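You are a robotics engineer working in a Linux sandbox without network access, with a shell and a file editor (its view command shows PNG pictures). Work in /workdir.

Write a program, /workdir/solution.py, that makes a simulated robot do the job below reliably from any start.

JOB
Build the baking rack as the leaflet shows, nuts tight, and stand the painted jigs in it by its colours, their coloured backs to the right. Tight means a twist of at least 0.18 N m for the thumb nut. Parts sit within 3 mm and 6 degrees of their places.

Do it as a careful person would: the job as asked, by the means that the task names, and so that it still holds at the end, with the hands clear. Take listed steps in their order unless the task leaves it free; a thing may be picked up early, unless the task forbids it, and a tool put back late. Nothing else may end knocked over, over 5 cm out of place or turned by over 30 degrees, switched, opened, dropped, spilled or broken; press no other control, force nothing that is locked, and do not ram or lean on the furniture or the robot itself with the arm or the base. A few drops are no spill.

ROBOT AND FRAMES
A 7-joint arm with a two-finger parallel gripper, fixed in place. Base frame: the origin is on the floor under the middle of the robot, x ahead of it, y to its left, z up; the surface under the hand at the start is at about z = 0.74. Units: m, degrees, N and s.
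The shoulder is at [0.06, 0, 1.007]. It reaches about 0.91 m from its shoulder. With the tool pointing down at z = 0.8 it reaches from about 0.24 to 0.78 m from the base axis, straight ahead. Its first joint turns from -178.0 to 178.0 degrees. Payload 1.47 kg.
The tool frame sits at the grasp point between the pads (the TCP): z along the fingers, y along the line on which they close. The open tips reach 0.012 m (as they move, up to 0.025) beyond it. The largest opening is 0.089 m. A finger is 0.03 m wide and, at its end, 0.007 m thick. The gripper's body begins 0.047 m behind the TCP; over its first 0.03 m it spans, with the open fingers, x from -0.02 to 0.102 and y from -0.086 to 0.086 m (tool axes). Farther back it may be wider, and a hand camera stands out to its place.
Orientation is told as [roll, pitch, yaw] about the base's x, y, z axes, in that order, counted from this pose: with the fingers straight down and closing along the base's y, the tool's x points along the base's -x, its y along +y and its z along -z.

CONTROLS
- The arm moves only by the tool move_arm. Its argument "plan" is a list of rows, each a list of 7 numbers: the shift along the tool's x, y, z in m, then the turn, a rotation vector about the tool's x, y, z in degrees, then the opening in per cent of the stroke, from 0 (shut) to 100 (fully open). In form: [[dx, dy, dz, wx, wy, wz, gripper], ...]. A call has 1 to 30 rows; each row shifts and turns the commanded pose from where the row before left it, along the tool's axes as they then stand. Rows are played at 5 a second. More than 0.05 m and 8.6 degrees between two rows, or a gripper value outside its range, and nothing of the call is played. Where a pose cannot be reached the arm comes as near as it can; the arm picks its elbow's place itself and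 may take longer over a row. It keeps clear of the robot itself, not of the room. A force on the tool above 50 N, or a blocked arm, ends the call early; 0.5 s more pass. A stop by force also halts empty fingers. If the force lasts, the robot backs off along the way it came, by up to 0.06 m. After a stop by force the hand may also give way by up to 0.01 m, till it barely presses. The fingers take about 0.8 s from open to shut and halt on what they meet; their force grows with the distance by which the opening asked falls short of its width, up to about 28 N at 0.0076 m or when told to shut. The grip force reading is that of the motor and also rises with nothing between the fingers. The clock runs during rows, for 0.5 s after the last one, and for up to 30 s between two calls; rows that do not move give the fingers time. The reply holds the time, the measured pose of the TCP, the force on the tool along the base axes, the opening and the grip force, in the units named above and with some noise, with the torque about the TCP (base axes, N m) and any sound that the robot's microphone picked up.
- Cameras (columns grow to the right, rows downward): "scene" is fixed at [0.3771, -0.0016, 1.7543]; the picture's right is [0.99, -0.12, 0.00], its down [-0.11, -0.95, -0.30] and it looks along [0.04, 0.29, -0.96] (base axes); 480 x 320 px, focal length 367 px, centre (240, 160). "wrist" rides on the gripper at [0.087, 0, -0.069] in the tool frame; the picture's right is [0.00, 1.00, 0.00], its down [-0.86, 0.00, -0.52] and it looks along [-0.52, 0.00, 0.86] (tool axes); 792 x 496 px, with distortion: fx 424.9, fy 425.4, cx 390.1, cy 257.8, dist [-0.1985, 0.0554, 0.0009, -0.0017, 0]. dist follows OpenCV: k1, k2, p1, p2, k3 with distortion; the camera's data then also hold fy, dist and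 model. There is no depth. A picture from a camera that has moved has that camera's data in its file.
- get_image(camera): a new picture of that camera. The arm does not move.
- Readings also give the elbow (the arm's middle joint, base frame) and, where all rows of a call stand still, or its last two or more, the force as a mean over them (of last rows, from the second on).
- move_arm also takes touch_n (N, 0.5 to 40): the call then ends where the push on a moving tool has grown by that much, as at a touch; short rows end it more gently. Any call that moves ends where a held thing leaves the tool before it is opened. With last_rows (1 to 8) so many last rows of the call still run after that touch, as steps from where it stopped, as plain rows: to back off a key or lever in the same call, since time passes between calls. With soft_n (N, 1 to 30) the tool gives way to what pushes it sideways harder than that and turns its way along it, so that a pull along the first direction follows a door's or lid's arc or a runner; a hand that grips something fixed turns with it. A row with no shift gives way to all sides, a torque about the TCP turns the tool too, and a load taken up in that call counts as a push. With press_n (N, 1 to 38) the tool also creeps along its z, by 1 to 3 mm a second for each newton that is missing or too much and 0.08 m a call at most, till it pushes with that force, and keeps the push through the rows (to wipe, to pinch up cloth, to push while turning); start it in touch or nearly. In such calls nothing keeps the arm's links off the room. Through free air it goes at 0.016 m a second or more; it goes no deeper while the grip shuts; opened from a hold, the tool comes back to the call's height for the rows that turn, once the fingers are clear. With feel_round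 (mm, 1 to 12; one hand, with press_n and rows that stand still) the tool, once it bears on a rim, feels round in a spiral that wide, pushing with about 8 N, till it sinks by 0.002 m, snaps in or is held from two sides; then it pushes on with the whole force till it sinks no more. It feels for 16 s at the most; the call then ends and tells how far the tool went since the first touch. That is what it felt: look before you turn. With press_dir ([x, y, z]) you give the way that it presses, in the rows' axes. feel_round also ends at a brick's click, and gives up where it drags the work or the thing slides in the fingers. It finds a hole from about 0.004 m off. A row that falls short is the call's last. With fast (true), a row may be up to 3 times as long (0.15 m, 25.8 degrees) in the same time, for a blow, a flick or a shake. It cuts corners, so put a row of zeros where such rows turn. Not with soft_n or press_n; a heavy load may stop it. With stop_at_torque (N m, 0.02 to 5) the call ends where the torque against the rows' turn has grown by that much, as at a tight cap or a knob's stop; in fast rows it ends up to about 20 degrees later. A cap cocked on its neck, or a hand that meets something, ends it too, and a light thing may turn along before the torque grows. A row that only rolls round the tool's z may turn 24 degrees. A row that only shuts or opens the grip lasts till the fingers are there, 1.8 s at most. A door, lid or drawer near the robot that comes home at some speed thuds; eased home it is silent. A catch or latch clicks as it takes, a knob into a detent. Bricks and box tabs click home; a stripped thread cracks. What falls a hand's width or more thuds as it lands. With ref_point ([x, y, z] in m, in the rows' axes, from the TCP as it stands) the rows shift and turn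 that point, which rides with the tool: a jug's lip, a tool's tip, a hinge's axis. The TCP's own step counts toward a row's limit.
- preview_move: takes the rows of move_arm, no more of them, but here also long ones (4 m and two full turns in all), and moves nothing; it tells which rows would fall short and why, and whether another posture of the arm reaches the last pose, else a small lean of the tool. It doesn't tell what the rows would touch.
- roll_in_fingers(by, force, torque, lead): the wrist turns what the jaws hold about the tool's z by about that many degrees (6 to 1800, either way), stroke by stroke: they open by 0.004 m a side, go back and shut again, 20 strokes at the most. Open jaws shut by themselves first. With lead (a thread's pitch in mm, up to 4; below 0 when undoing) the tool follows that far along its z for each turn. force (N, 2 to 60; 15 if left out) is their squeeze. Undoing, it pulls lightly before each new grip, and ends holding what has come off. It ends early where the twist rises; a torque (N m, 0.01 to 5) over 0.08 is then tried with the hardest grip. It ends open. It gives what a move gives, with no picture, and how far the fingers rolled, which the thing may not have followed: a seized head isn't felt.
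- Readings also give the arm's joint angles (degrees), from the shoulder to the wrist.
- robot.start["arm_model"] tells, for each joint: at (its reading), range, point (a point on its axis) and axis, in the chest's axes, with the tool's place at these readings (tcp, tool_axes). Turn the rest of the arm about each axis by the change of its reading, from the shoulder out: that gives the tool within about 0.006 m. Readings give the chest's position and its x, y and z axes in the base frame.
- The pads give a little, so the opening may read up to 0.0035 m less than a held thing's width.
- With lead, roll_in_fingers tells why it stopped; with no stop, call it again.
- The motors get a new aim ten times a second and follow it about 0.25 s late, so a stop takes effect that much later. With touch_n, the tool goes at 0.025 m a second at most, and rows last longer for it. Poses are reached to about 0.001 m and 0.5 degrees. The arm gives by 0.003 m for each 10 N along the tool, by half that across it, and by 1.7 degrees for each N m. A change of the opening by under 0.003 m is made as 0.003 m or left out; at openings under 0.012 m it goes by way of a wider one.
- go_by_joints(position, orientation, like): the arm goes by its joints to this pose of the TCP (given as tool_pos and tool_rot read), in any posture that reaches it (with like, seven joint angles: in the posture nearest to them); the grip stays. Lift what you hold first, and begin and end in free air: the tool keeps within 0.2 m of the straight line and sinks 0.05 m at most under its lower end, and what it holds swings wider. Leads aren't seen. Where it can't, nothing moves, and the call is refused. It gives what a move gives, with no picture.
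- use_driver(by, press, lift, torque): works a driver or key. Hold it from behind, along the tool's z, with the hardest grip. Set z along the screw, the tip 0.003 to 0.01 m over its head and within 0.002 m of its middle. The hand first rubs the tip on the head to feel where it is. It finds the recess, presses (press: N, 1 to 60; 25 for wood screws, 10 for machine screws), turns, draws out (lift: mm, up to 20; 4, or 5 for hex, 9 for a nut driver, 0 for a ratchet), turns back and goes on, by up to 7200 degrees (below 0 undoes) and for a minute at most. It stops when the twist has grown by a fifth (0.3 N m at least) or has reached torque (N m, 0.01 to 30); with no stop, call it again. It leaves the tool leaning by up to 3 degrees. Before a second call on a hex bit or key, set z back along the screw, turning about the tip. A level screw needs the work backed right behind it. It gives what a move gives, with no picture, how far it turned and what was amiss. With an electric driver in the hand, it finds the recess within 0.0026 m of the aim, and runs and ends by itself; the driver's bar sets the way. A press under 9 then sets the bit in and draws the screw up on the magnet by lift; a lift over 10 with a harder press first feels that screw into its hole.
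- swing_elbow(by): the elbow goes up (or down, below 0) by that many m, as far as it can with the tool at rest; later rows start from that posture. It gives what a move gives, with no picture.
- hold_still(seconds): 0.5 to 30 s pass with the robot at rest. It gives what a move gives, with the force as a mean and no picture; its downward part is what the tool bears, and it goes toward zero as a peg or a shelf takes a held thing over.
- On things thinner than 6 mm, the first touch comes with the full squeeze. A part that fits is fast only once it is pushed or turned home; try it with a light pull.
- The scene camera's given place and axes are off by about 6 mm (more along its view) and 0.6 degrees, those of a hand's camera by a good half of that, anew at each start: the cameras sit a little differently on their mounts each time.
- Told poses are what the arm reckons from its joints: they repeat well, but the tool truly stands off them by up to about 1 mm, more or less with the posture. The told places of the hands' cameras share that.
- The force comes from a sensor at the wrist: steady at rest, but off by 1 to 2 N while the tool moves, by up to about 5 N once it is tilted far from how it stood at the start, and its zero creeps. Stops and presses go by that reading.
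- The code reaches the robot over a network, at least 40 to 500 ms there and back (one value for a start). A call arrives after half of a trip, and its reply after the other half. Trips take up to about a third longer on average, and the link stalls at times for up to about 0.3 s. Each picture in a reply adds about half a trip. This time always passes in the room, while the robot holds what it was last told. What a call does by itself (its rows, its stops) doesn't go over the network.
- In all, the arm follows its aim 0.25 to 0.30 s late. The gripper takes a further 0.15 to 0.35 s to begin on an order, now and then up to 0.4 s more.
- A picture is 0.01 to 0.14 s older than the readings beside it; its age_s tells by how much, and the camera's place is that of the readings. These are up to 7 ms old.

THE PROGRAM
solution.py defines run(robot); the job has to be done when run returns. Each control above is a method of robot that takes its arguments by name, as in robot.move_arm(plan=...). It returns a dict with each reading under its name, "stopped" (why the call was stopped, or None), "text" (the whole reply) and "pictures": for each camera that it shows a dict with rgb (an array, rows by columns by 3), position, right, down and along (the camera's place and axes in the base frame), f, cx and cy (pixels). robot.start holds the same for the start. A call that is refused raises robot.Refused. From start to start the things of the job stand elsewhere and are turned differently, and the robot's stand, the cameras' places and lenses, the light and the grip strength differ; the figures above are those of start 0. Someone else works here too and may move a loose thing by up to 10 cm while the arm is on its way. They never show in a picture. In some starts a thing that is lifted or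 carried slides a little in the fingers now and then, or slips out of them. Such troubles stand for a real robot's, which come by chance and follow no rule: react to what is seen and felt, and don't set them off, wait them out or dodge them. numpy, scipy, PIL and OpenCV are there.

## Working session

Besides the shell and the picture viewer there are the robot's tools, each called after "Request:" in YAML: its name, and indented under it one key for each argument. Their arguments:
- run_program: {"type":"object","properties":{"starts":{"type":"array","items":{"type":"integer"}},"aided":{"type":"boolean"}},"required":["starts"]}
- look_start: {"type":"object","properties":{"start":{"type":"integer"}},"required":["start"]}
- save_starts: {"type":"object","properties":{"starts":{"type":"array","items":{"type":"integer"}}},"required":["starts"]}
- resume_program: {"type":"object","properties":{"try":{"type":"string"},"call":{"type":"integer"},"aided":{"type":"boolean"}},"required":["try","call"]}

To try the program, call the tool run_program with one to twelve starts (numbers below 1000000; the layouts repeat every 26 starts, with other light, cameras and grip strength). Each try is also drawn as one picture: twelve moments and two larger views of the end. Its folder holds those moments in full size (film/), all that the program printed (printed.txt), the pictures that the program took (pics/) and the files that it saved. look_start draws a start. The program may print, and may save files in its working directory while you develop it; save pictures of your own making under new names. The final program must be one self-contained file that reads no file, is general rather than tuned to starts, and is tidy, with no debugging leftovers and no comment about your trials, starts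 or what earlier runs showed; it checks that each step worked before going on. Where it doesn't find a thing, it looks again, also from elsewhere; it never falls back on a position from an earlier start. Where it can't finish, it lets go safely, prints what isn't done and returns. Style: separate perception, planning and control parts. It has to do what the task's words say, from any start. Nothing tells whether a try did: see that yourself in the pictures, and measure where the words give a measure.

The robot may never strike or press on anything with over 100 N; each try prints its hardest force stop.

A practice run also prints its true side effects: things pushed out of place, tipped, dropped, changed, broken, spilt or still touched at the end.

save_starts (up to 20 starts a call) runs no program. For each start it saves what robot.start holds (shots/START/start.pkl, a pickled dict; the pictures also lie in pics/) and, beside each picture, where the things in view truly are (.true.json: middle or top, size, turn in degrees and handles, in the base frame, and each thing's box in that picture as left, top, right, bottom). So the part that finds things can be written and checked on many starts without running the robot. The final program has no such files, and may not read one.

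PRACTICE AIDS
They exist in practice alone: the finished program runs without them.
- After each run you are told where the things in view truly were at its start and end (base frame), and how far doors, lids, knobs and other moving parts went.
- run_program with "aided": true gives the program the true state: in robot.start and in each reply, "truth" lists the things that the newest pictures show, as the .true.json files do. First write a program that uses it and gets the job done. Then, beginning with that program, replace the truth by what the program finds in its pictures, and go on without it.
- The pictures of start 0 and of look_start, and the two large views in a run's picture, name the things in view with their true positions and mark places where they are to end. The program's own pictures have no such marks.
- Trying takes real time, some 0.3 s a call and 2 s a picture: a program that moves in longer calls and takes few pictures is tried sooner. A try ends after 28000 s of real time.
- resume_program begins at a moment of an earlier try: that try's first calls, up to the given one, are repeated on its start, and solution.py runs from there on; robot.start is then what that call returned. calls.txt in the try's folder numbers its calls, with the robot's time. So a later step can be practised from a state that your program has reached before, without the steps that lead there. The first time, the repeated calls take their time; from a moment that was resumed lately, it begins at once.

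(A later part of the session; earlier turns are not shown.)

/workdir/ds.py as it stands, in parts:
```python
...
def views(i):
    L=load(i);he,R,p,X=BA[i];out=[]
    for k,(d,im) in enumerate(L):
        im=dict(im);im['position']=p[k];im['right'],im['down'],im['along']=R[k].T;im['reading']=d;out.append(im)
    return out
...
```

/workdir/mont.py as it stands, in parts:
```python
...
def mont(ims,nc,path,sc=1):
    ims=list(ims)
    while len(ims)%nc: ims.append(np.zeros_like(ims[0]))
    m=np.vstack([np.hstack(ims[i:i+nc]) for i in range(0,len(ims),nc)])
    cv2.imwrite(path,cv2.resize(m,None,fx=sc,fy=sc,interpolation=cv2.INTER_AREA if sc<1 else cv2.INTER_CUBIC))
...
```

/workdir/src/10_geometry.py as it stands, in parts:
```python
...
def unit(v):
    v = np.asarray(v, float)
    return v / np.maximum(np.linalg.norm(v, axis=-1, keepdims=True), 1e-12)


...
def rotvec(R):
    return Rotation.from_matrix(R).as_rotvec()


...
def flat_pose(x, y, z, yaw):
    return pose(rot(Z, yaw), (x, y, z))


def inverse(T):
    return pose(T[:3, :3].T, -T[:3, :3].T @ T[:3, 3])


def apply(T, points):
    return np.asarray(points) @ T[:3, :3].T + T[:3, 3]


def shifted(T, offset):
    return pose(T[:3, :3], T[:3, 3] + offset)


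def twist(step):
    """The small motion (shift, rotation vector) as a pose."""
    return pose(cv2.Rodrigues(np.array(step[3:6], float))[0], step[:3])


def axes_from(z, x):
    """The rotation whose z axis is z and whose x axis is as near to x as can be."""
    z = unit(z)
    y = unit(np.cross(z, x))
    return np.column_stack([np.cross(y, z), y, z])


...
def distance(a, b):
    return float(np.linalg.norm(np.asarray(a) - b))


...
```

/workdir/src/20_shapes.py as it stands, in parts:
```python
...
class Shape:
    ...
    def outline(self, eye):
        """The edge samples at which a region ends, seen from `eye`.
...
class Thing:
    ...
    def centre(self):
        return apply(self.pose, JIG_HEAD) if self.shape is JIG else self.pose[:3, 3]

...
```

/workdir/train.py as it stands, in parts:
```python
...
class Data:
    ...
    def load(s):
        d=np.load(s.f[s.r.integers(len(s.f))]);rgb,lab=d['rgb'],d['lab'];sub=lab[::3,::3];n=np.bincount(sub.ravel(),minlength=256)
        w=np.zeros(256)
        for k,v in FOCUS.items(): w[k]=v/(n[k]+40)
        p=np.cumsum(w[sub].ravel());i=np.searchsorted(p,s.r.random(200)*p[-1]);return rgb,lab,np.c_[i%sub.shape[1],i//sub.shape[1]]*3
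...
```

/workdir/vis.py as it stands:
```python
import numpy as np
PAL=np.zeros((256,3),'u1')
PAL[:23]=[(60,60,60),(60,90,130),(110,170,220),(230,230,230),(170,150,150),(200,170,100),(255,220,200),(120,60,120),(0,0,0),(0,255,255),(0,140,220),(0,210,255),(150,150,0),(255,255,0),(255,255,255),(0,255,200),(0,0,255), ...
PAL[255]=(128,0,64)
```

```bash
cd /workdir; cat > src/30_labeller.py <<'E'
# ======================================================================================
# Perception: what each pixel shows
# ======================================================================================

class PixelLabeller:
    """A small U-Net. Its weights are packed in LABELLER_WEIGHTS at the end of this file."""

    WIDTHS = (8, 16, 24, 28, 28)
    HEAD, LABELS = 16, 22

    def __init__(self):
        widths = self.WIDTHS
        sizes = [("first", 27, widths[0])]
        for k in (1, 2, 3, 4):
            sizes += [(f"down{k}", 4 * widths[k - 1], widths[k]),
                      (f"encode{k}", 9 * widths[k], widths[k])]
        for k in (3, 2, 1):
            sizes += [(f"up{k}", widths[k + 1], widths[k]), (f"decode{k}", 9 * widths[k], widths[k])]
        sizes += [("spread", widths[1], 4 * self.HEAD), ("detail", widths[0], self.HEAD),
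                  ("last", self.HEAD, self.LABELS)]
        data, at, self.layers = base64.b85decode("".join(LABELLER_WEIGHTS.split())), 0, {}
        for name, inputs, outputs in sizes:
            steps = np.frombuffer(data, np.int8, inputs * outputs, at).reshape(inputs, outputs)
            scale, bias = np.frombuffer(data, "<f2", 2 * outputs, at + steps.size).reshape(2, -1)
            self.layers[name] = steps * scale.astype(np.float32), bias.astype(np.float32)
            at += steps.size + 4 * outputs

    def mix(self, x, name):
        weights, bias = self.layers[name]
        return (x.reshape(-1, x.shape[2]) @ weights + bias).reshape(*x.shape[:2], -1)

    def convolve(self, x, name):
        weights, bias = self.layers[name]
        height, width, depth = x.shape
        x = np.pad(x, ((1, 1), (1, 1), (0, 0)))
        rows = np.concatenate([x[:, k:k + width] for k in range(3)], axis=2).reshape(-1, 3 * depth)
        parts = (rows[k * width:(k + height) * width] @ part
                 for k, part in enumerate(weights.reshape(3, 3 * depth, -1)))
        return sum(parts, bias).reshape(height, width, -1)

    def block(self, x, name):
        x = np.maximum(x, 0)
        return np.maximum(x + self.convolve(x, name), 0)

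    def __call__(self, rgb):
        """The two likeliest labels of each pixel (as bit numbers), and the share of the first."""
        height, width = rgb.shape[:2]
        padded = np.pad(rgb, ((0, -height % 16), (0, -width % 16), (0, 0)), "edge")
        red, green, blue = np.log(padded.astype(np.float32) + 16).transpose(2, 0, 1)
        x = np.dstack([(red + green + blue) / 2 - 6.9, 2 * (red - blue) - 0.5,
                       3 * (2 * green - red - blue)])
        levels = [np.maximum(self.convolve(x, "first"), 0)]
        for k in (1, 2, 3, 4):
            x = levels[-1]
            x = np.concatenate([x[i::2, j::2] for i in (0, 1) for j in (0, 1)], axis=2)
            levels.append(self.block(self.mix(x, f"down{k}"), f"encode{k}"))
        x = levels[4]
        for k in (3, 2, 1):
            x = self.block(self.mix(x, f"up{k}").repeat(2, 0).repeat(2, 1) + levels[k], f"decode{k}")

        result = np.zeros((3, *padded.shape[:2]), np.uint8)
        for top in range(0, len(x), 8):
            rows = slice(2 * top, 2 * top + 16)
            band = self.mix(x[top:top + 8], "spread").reshape(8, -1, 2, 2 * self.HEAD)
            band = band.transpose(0, 2, 1, 3).reshape(16, -1, self.HEAD)
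            scores = self.mix(np.maximum(band + self.mix(levels[0][rows], "detail"), 0), "last")
            first = scores.argmax(axis=2)[..., None]
            best = np.take_along_axis(scores, first, 2)
            np.put_along_axis(scores, first, -np.inf, 2)
            second = scores.argmax(axis=2)[..., None]
            share = 255 / (1 + np.exp(np.take_along_axis(scores, second, 2) - best))
            result[:, rows] = first[..., 0], second[..., 0], share[..., 0]
        return result[:, :height, :width]


E
cat > src/35_views.py <<'E'
# ======================================================================================
# Perception: pictures and the fitting of models to them
# ======================================================================================

def told_tool_pose(reading):
    turn = Rotation.from_euler("xyz", reading["tool_rot"], degrees=True).as_matrix()
    return pose(turn @ TOOL_DOWN, reading["tool_pos"])


def told_camera_pose(picture):
    return pose(axes_from(picture["along"], picture["right"]), picture["position"])


class WristCamera:
    """The lens, the told place on the hand, and how far the camera truly sits off that place."""

    def __init__(self, start):
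        picture = start["pictures"]["wrist"]
        self.size = np.array(picture["rgb"].shape[1::-1])
        self.focal = np.array([picture["f"], picture.get("fy", picture["f"])])
        self.centre = np.array([picture["cx"], picture["cy"]])
        self.distortion = np.array(picture.get("dist", np.zeros(5)), float)
        self.mount = inverse(told_tool_pose(start)) @ told_camera_pose(picture)
        self.correction = np.eye(4)
        self.labeller = PixelLabeller()

    def project(self, points):
        """The pixels of points in the camera's frame, and whether they lie in the picture."""
        k1, k2, p1, p2, k3 = self.distortion
        depth = np.maximum(points[..., 2], 1e-3)
        x, y = points[..., 0] / depth, points[..., 1] / depth
        square = np.minimum(x * x + y * y, 4)
        scale = 1 + square * (k1 + square * (k2 + square * k3))
        u = (x * scale + 2 * p1 * x * y + p2 * (square + 2 * x * x)) * self.focal[0] + self.centre[0]
        v = (y * scale + p1 * (square + 2 * y * y) + 2 * p2 * x * y) * self.focal[1] + self.centre[1]
        inside = (depth > 0.03) & (u > 3) & (v > 3) & (u < self.size[0] - 4) & (v < self.size[1] - 4)
        return np.stack([u, v], axis=-1), inside

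    def ray(self, pixel):
        matrix = np.array([[self.focal[0], 0, self.centre[0]], [0, self.focal[1], self.centre[1]],
                           [0, 0, 1]])
        flat = cv2.undistortPoints(np.array([[pixel]], float), matrix, self.distortion)
        return np.append(flat.ravel(), 1)


class View:
    """One labelled picture."""

    def __init__(self, camera, picture):
        self.camera = camera
        self.told = told_camera_pose(picture)
        self.tool = self.told @ inverse(camera.mount)
        self.labels = camera.labeller(picture["rgb"])

    @property
    def pose(self):
        return self.told @ self.camera.correction

    @property
    def eye(self):
        return self.pose[:3, 3]

    def project(self, points):
        return self.camera.project(apply(inverse(self.pose), points))

    def region(self, labels):
        """Where the picture shows one of the labels."""
        return ((labels >> np.arange(32)) & 1).astype(np.uint8)[self.labels[0]]

    def label_at(self, pixels):
        column, row = np.moveaxis(np.clip(pixels + 0.5, 0, self.camera.size - 1).astype(int), -1, 0)
        return 1 << self.labels[0][row, column].astype(int)

    def belief(self, labels, pixels):
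        """How likely it is that these places, between pixels too, show one of the labels."""
        pixels = np.clip(pixels, 0, self.camera.size - 1.001)
        corner = pixels.astype(int)
        part, total = pixels - corner, 0
        for i, j in itertools.product((0, 1), repeat=2):
            first, second, share = self.labels[:, corner[..., 1] + j, corner[..., 0] + i]
            value = ((labels >> first) & 1) * share + ((labels >> second) & 1) * (255 - share)
            total = total + value * np.abs((1 - i - part[..., 0]) * (1 - j - part[..., 1]))
        return total / 255

    def unhidden(self, points, boxes):
        """The pixels of the points, and which of them neither a block nor a finger hides."""
        pixels, seen = self.project(points)
        seen &= self.label_at(pixels) != FINGER
        for place, half in boxes:
            start, ends = apply(inverse(place), self.eye), apply(inverse(place), points)
            step = np.where(np.abs(ends - start) < 1e-9, 1e-9, ends - start)
            inner = half - 1 * MM
            low, high = (-inner - start) / step, (inner - start) / step
            enter, leave = np.minimum(low, high).max(axis=-1), np.maximum(low, high).min(axis=-1)
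            seen &= ~((enter < leave) & (enter < 1) & (leave > 0))
        return pixels, seen


@dataclass
class Evidence:
    """How the edges in the pictures bear on a pose."""
    normal: np.ndarray = field(default_factory=lambda: np.zeros((6, 6)))    # of least squares
    pull: np.ndarray = field(default_factory=lambda: np.zeros(6))
    seen: float = 0                               # edge samples in plain view
    support: float = 0                            # those that were found, less those refuted

    def __add__(self, other):
        return Evidence(self.normal + other.normal, self.pull + other.pull, self.seen + other.seen,
                        self.support + other.support)

    @property
    def quality(self):
        return self.support / (self.seen + 5)


def gather_evidence(view, shape, place, reach, boxes=()):
    """Looks for each edge of the shape up to `reach` pixels to either side of its place."""
    points, tangents, inward, labels = shape.outline(apply(inverse(place), view.eye))
    points, tangents, inward = apply(place, points), tangents @ place[:3, :3].T, inward @ place[:3, :3].T
    if shape is OPEN_FINGERS:
        pixels, seen = view.project(points)
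    else:
        pixels, seen = view.unhidden(points, boxes)
    if not seen.any():
        return Evidence()
    points, pixels, labels = points[seen], pixels[seen], labels[seen]
    nudges = np.stack([tangents[seen], inward[seen], *np.tile(np.eye(3)[:, None], (1, len(points), 1))])
    moves = (view.project(points + 1e-5 * nudges)[0] - pixels) / 1e-5
    outward = unit(moves[0] @ np.array([[0, 1], [-1, 0]]))
    outward *= np.where((outward * moves[1]).sum(axis=1) > 0, -1, 1)[:, None]

    steps = np.arange(-reach - 2, reach + 3)
    line = pixels[:, None] + outward[:, None] * steps[:, None]
    belief = view.belief(labels[:, None], line)
    signal = np.where((labels == WIRE)[:, None], 3 * np.gradient(belief, axis=1), 2 * belief - 1)
    before, after = signal[:, 1:-2], signal[:, 2:-1]
    strength = np.minimum(np.maximum(before, signal[:, :-3]), -np.minimum(after, signal[:, 3:]))
    crossing = (before > 0) & (after <= 0) & (strength > 0.2)
    if shape is not OPEN_FINGERS:
        crossing &= view.label_at(line[:, 3:]) != FINGER
    offsets = np.where(crossing, steps[1:-2] + before / np.maximum(before - after, 1e-6), 1e3)
    nearest = np.arange(len(points)), np.abs(offsets).argmin(axis=1)
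    offset, strength = offsets[nearest], np.clip(strength[nearest], 0, 1) * crossing[nearest]

    slope = (moves[2:] * outward).sum(axis=2).T
    jacobian = np.hstack([slope, np.cross(points - place[:3, 3], slope)])
    weight = 0.2 * strength / (1 + (3 * offset / reach) ** 2) ** 2
    found = np.abs(offset) < np.maximum(1.3, 0.6 * MM * np.linalg.norm(slope, axis=1))
    refuted = ~found & (belief[:, reach] < 0.5) & (labels != WIRE)
    return Evidence(jacobian.T @ (jacobian * weight[:, None]), jacobian.T @ (weight * offset),
                    len(points), found.sum() - 0.5 * refuted.sum())


def trust(shift, turn, axes=np.eye(3)):
    """The weight of a belief about a pose that is good to these spreads along and about the axes."""
    spreads = np.concatenate([np.broadcast_to(shift, 3), np.radians(np.broadcast_to(turn, 3))])
    both = np.kron(np.eye(2), axes)
    return both @ np.diag(spreads ** -2.0) @ both.T


def offset_between(place, origin):
    return np.concatenate([place[:3, 3] - origin[:3, 3], rotvec(place[:3, :3] @ origin[:3, :3].T)])


def stepped(place, step):
    return pose(twist(step)[:3, :3] @ place[:3, :3], place[:3, 3] + step[:3])


LOOSELY = trust(8 * MM, 20)
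LEVEL = trust((15 * MM, 15 * MM, 1.5 * MM), (0.2, 0.2, 10))


def fit(views, shape, start, prior=LOOSELY, reaches=(8, 6, 4, 3, 3), boxes=(), weights=None):
    """The pose near `start` at which the shape's edges meet those in the views, and the evidence."""
    place, evidence = start, Evidence()
    for reach in reaches:
        parts = [gather_evidence(view, shape, place, reach, boxes) for view in views]
        evidence = sum(parts, Evidence())
        shares = np.ones(len(views)) if weights is None else weights
        normal = sum((share * part.normal for share, part in zip(shares, parts)), prior)
        pull = sum((share * part.pull for share, part in zip(shares, parts)),
                   -prior @ offset_between(place, start))
        place = stepped(place, np.linalg.solve(normal, pull))
    return place, evidence


def calibrate(camera, views, things, reaches):
    """Finds how the camera truly sits on the hand, from the open fingers and from large things."""
    starts, size = [thing.pose for thing in things], 6 + 6 * len(things)
    mount_prior = trust(10 * MM, 0.6 if things else 0.01)
    for reach in reaches:
        normal, pull = np.zeros((size, size)), np.zeros(size)
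        normal[:6, :6] = mount_prior
        pull[:6] = -mount_prior @ offset_between(camera.correction, np.eye(4))
        for view in views:
            sights = [(OPEN_FINGERS, view.tool, 0)]
            sights += [(thing.shape, thing.pose, 6 + 6 * k) for k, thing in enumerate(things)]
            for shape, place, column in sights:
                evidence = gather_evidence(view, shape, place, reach)
                axes = view.told[:3, :3]
                effect = np.zeros((6, size))      # on the thing's place as the camera sees it
                effect[:, :6] = -np.kron(np.eye(2), axes)
                effect[:3, 3:6] = -np.cross(axes.T, place[:3, 3] - view.eye).T
                if column:
                    effect[:, column:column + 6] = np.eye(6)
                share = 1 if column else 1 / len(views)
                normal += share * effect.T @ evidence.normal @ effect
                pull += share * effect.T @ evidence.pull
        for k, (thing, start) in enumerate(zip(things, starts)):
            span = slice(6 + 6 * k, 12 + 6 * k)
            normal[span, span] += LEVEL
            pull[span] -= LEVEL @ offset_between(thing.pose, start)
        step = np.linalg.solve(normal, pull).reshape(-1, 6)
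        camera.correction = stepped(camera.correction, step[0])
        for thing, own in zip(things, step[1:]):
            thing.pose = stepped(thing.pose, own)


E
cat > src/40_search.py <<'E'
# ======================================================================================
# Perception: finding things
# ======================================================================================

NOMINAL_TABLE_HEIGHT = 0.74
GOOD_FIT = 0.35                                   # the least quality of a fit that counts as found


class PlanMap:
    """How far the views agree that a level plane shows some labels: from -1 (no) to 1 (yes)."""

    CELL = 3 * MM

    def __init__(self, views, labels, height, centre, radius):
        steps = np.arange(-radius, radius, self.CELL)
        self.origin = np.array([centre[0] - radius, centre[1] - radius, height])
        points = self.origin + np.dstack([*np.meshgrid(steps + radius, steps + radius),
                                          np.zeros((len(steps),) * 2)])
        total = weights = 0
        for view in views:
            pixels, seen = view.unhidden(points, ())
            total = total + seen * np.where(view.label_at(pixels) & labels, 1, -1)
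            weights = weights + seen
        self.values = (total / (weights + 0.1)).astype(np.float32)

    def cell(self, point):
        column, row = np.round((point - self.origin)[:2] / self.CELL).astype(int)
        return np.clip(row, 0, len(self.values) - 1), np.clip(column, 0, len(self.values) - 1)

    def take_rectangle(self, length, width):
        """The pose and score of the best rectangle of that size, which then leaves the map."""
        size, best = len(self.values), (-np.inf,)
        inner = tuple(int(side / self.CELL / 2) * 2 + 1 for side in (length, width))
        outer = (inner[0] + 6, inner[1] + 6)
        for yaw in np.arange(0, 180, 2.0):
            turn = cv2.getRotationMatrix2D((size / 2, size / 2), yaw, 1)
            turned = cv2.warpAffine(self.values, turn, (size, size))
            inside, both = (cv2.boxFilter(turned, -1, box, normalize=False) for box in (inner, outer))
            scores = inside / np.prod(inner) - 0.3 * (both - inside) / (np.prod(outer) - np.prod(inner))
            _, score, _, at = cv2.minMaxLoc(scores)
            if score > best[0]:
                best = score, yaw, cv2.invertAffineTransform(turn) @ (*at, 1)
        score, yaw, at = best
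        corners = cv2.boxPoints((tuple(at), inner, yaw))
        cv2.fillConvexPoly(self.values, np.round(corners).astype(np.int32), -0.5)
        return flat_pose(*(self.origin + self.CELL * np.append(at, 0)), yaw), score


# The labels, height, length and width of the top by which a large thing is found.
TOPS = {STAND: (PLATE, 0.008, 0.25, 0.125), BAR: (BAR_TOP | HOLE, 0.028, 0.236, 0.018),
        HOLDER: (HOLDER_TOP | HOLE, 0.03, 0.22, 0.086), PEG_BOARD: (WOOD, 0.012, 0.229, 0.106),
        OTHER_BOARD: (WOOD, 0.012, 0.251, 0.128), LEAFLET: (PAPER, 0.005, 0.43, 0.04)}


def find_large(views, shape, table, centre, radius, tries=2):
    """The places of this shape on the table within `radius` of `centre`, the best fit first."""
    labels, height, length, width = TOPS[shape]
    plan = PlanMap(views, labels, table + height, centre, radius + length / 2)
    found = []
    for _ in range(tries):
        top, score = plan.take_rectangle(length, width)
        if score < 0.1:
            break
        foot = shifted(top, -height * Z)
        turns = {STAND: (0, 180), LEAFLET: (0, 180), BAR: (0,)}.get(shape, (90,))
        lead = -0.02 * Y if shape is LEAFLET else np.zeros(3)
        fits = [fit(views, shape, foot @ pose(rot(Z, turn)) @ pose(p=lead), LEVEL, (16, 10, 6, 4, 3))
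                for turn in turns]
        place, evidence = max(fits, key=lambda result: result[1].support)
        if evidence.quality > GOOD_FIT and distance(place[:2, 3], centre[:2]) < radius:
            found.append((evidence.quality, Thing(shape, place, views=list(views))))
    return [thing for _, thing in sorted(found, key=lambda pair: -pair[0])]


def match_faces(views, shape, turns, places, boxes):
    """For many poses at once: how much of the surface falls on pixels with its labels."""
    points = np.einsum("nij,kj->nki", turns, shape.marks) + places[:, None]
    normals = np.einsum("nij,kj->nki", turns, shape.mark_normals)
    scores = np.zeros(len(turns))
    for view in views:
        if view.unhidden(places[:1], boxes)[1][0]:
            pixels, seen = view.project(points)
            labels = view.label_at(pixels)
            worth = np.select([labels & shape.mark_labels != 0, labels & (shape.body | FINGER) != 0],
                              [1, 0.1], -1)
            facing = np.maximum(normals @ unit(view.eye - places[0]), 0)
            scores += (worth * facing * seen).sum(axis=1)
    return scores


def search_pose(views, shape, point, boxes):
    """Finds the pose of a small part of which only a point within it is known."""
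    rng = np.random.default_rng(0)
    anchor = JIG_HEAD if shape is JIG else np.zeros(3)
    turns = Rotation.random(700 if shape is JIG else 250, rng).as_matrix()
    anchors = np.tile(point, (len(turns), 1))
    if shape is LONG_SPACER:
        anchors[1:] += turns[1:, :, 2] * rng.uniform(-0.02, 0.02, (len(turns) - 1, 1))
    for spread in (1, 0.7, 0.45, 0.3, 0):
        scores = match_faces(views[:4], shape, turns, anchors - turns @ anchor, boxes)
        best = []
        for k in np.argsort(-scores)[:200]:
            axes = slice(None) if shape is JIG else slice(2, 3)
            if all(np.abs(turns[k] - turns[j])[:, axes].max() > 0.25 for j in best):
                best.append(k)
            if len(best) == 8:
                break
        if spread:
            jitter = rng.normal(size=(len(best), 40, 6)) * spread
            jitter[:, 0] = 0
            anchors = (anchors[best, None] + 3.5 * MM * jitter[..., :3]).reshape(-1, 3)
            turns = (Rotation.from_rotvec(0.25 * jitter[..., 3:].reshape(-1, 3)).as_matrix()
                     @ np.repeat(turns[best], 40, axis=0))
    fits = [fit(views, shape, pose(turns[k], anchors[k] - turns[k] @ anchor), boxes=boxes)
            for k in best[:3]]
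    return max(fits, key=lambda result: result[1].support)


def nearest_views(views, point, boxes, count=6):
    showing = [view for view in views if view.unhidden(point[None], boxes)[1][0]]
    return sorted(showing, key=lambda view: distance(view.eye, point))[:count]


def jig_colour(views, place):
    points = apply(place, JIG.marks[JIG.mark_labels == PAINT])
    labels = np.concatenate([view.label_at(view.project(points)[0]) for view in views])
    return max(COLOURS, key=lambda name: np.count_nonzero(labels == COLOURS[name]))


def cover(mask, view, thing):
    """Marks the pixels that a small part accounts for."""
    pixels, seen = view.project(apply(thing.pose, thing.shape.points[::2]))
    if seen.any():
        hull = cv2.convexHull(np.round(pixels).astype(np.int32))
        cv2.fillConvexPoly(mask, hull, 1)
        cv2.polylines(mask, [hull], True, 1, 5)


KINDS = ((BRASS | BRASS_END, (LONG_SPACER, SHORT_SPACER)), (KNURL | NUT_TOP, (NUT,)),
         (PAINT | BELLY | EYE, (JIG,)))


def unexplained(view, labels, things):
    """Per pixel: 1 where it shows the labels, -1 where not, 0 where a known small part is."""
    known = np.zeros(view.labels.shape[1:], np.uint8)
    for thing in things:
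        if thing.shape in SMALL_PARTS:
            cover(known, view, thing)
    region = cv2.morphologyEx(view.region(labels), cv2.MORPH_CLOSE, np.ones((9, 9), np.uint8))
    return np.where(known, 0, 2 * region.astype(np.int8) - 1).astype(np.int8)


def blob_rays(view, votes, table):
    """Points at all likely heights on the rays through the unexplained blobs of one view."""
    solid = cv2.morphologyEx((votes > 0).astype(np.uint8), cv2.MORPH_OPEN, np.ones((5, 5), np.uint8))
    _, _, stats, centroids = cv2.connectedComponentsWithStats(solid)
    heights = table + np.arange(0.005, 0.115, 0.003)
    rays = [view.pose[:3, :3] @ view.camera.ray(centroid)
            for centroid, area in zip(centroids[1:], stats[1:, cv2.CC_STAT_AREA]) if area > 60]
    return [view.eye + ray * ((heights - view.eye[2]) / ray[2])[:, None] for ray in rays if ray[2] < 0]


def discover(views, things, table, allowed):
    """The small parts in the views that are not among `things`; `allowed` tests their places."""
    boxes = [box for thing in things for box in thing.boxes]
    found = []
    for labels, shapes in KINDS:
        refuted = []
        for _ in range(30):
            votes = [unexplained(view, labels, things + found) for view in views]
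            rays = [ray for view, vote in zip(views, votes) for ray in blob_rays(view, vote, table)]
            if not rays:
                break
            points = np.vstack(rays)
            ayes = noes = 0
            for view, vote in zip(views, votes):
                pixels, seen = view.unhidden(points, boxes)
                soft = cv2.blur(vote.astype(np.float32), (13, 13))
                value = seen * cv2.remap(soft, pixels[None].astype(np.float32), None, 0)[0]
                ayes, noes = ayes + np.maximum(value, 0), noes + np.maximum(-value, 0)
            scores = np.where(allowed(points) & (ayes > 1.2), (ayes - 2 * noes) / (ayes + noes + 1), 0)
            for point in refuted:
                scores[np.linalg.norm(points - point, axis=1) < 0.015] = 0
            if scores.max() < 0.15:
                break
            point = points[scores.argmax()]
            near = nearest_views(views, point, boxes)
            fits = [(shape, *search_pose(near, shape, point, boxes)) for shape in shapes]
            shape, place, evidence = max(fits, key=lambda result: result[2].support)
            thing = Thing(shape, place, jig_colour(near, place) if shape is JIG else "", near)
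            apart = all(distance(thing.centre, other.centre) > 0.008 for other in things + found
                        if other.shape in SMALL_PARTS)
            if evidence.quality > GOOD_FIT and apart:
                found.append(thing)
            else:
                refuted.append(point)
    return found


E
cat > build.py <<'E'
import glob,pickle,base64,numpy as np,sys,os,textwrap
ORDER=['c0','d1','c1','d2','c2','d3','c3','d4','c4','u3','e3','u2','e2','u1','e1','u0','s0','o']
def weights(path):
    P=pickle.load(open(path,'rb'));b=b''
    for k in ORDER:
        w=P[k];s=(np.abs(w).max(0)/127).clip(1e-4).astype('<f2');q=np.clip(np.round(w/s.astype('f4')),-127,127).astype('i1');b+=q.tobytes()+s.tobytes()+P[k+'b'].astype('<f2').tobytes()
    t=base64.b85encode(b).decode()
    return '# '+'='*86+'\n# The weights of the pixel labeller: per layer, 8-bit steps, then 16-bit scales and biases\n# '+'='*86+'\n\nLABELLER_WEIGHTS = """\n'+'\n'.join(t[i:i+100] for i in range(0,len(t),100))+'\n"""\n'
def source():
    net=open('/workdir/NET').read().strip()
    return '\n\n\n'.join(open(f).read().strip('\n') for f in sorted(glob.glob('/workdir/src/*.py')))+'\n\n\n'+weights('/workdir/'+net)
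if __name__=='__main__':
    s=source();open('/workdir/sol.py','w').write(s)
    if len(sys.argv)>1: open('/workdir/solution.py','w').write(s+('' if sys.argv[1]=='final' else '\n'+open('/workdir/'+sys.argv[1]).read()))
E
echo net0.pkl > NET; python build.py; cat train0.log
cat > t.py <<'E'
import sol,numpy as np,mont,time
from vis import PAL
ims=[];L=sol.PixelLabeller()
for k in('15_3','9_7'):
    d=np.load(f'data/{k}.npz');a=d['rgb'][:,:,::-1];t=time.time();l=L(d['rgb']);print(time.time()-t);ims+=[a,PAL[l[0]]]
mont.mont(ims,2,'v/a.png')
E
OPENBLAS_NUM_THREADS=1 python t.py
```

```text
48014
1017 0.05 1.5855 1.23
2043 0.1 1.1153 3.04
0.37926387786865234
0.225250244140625
```

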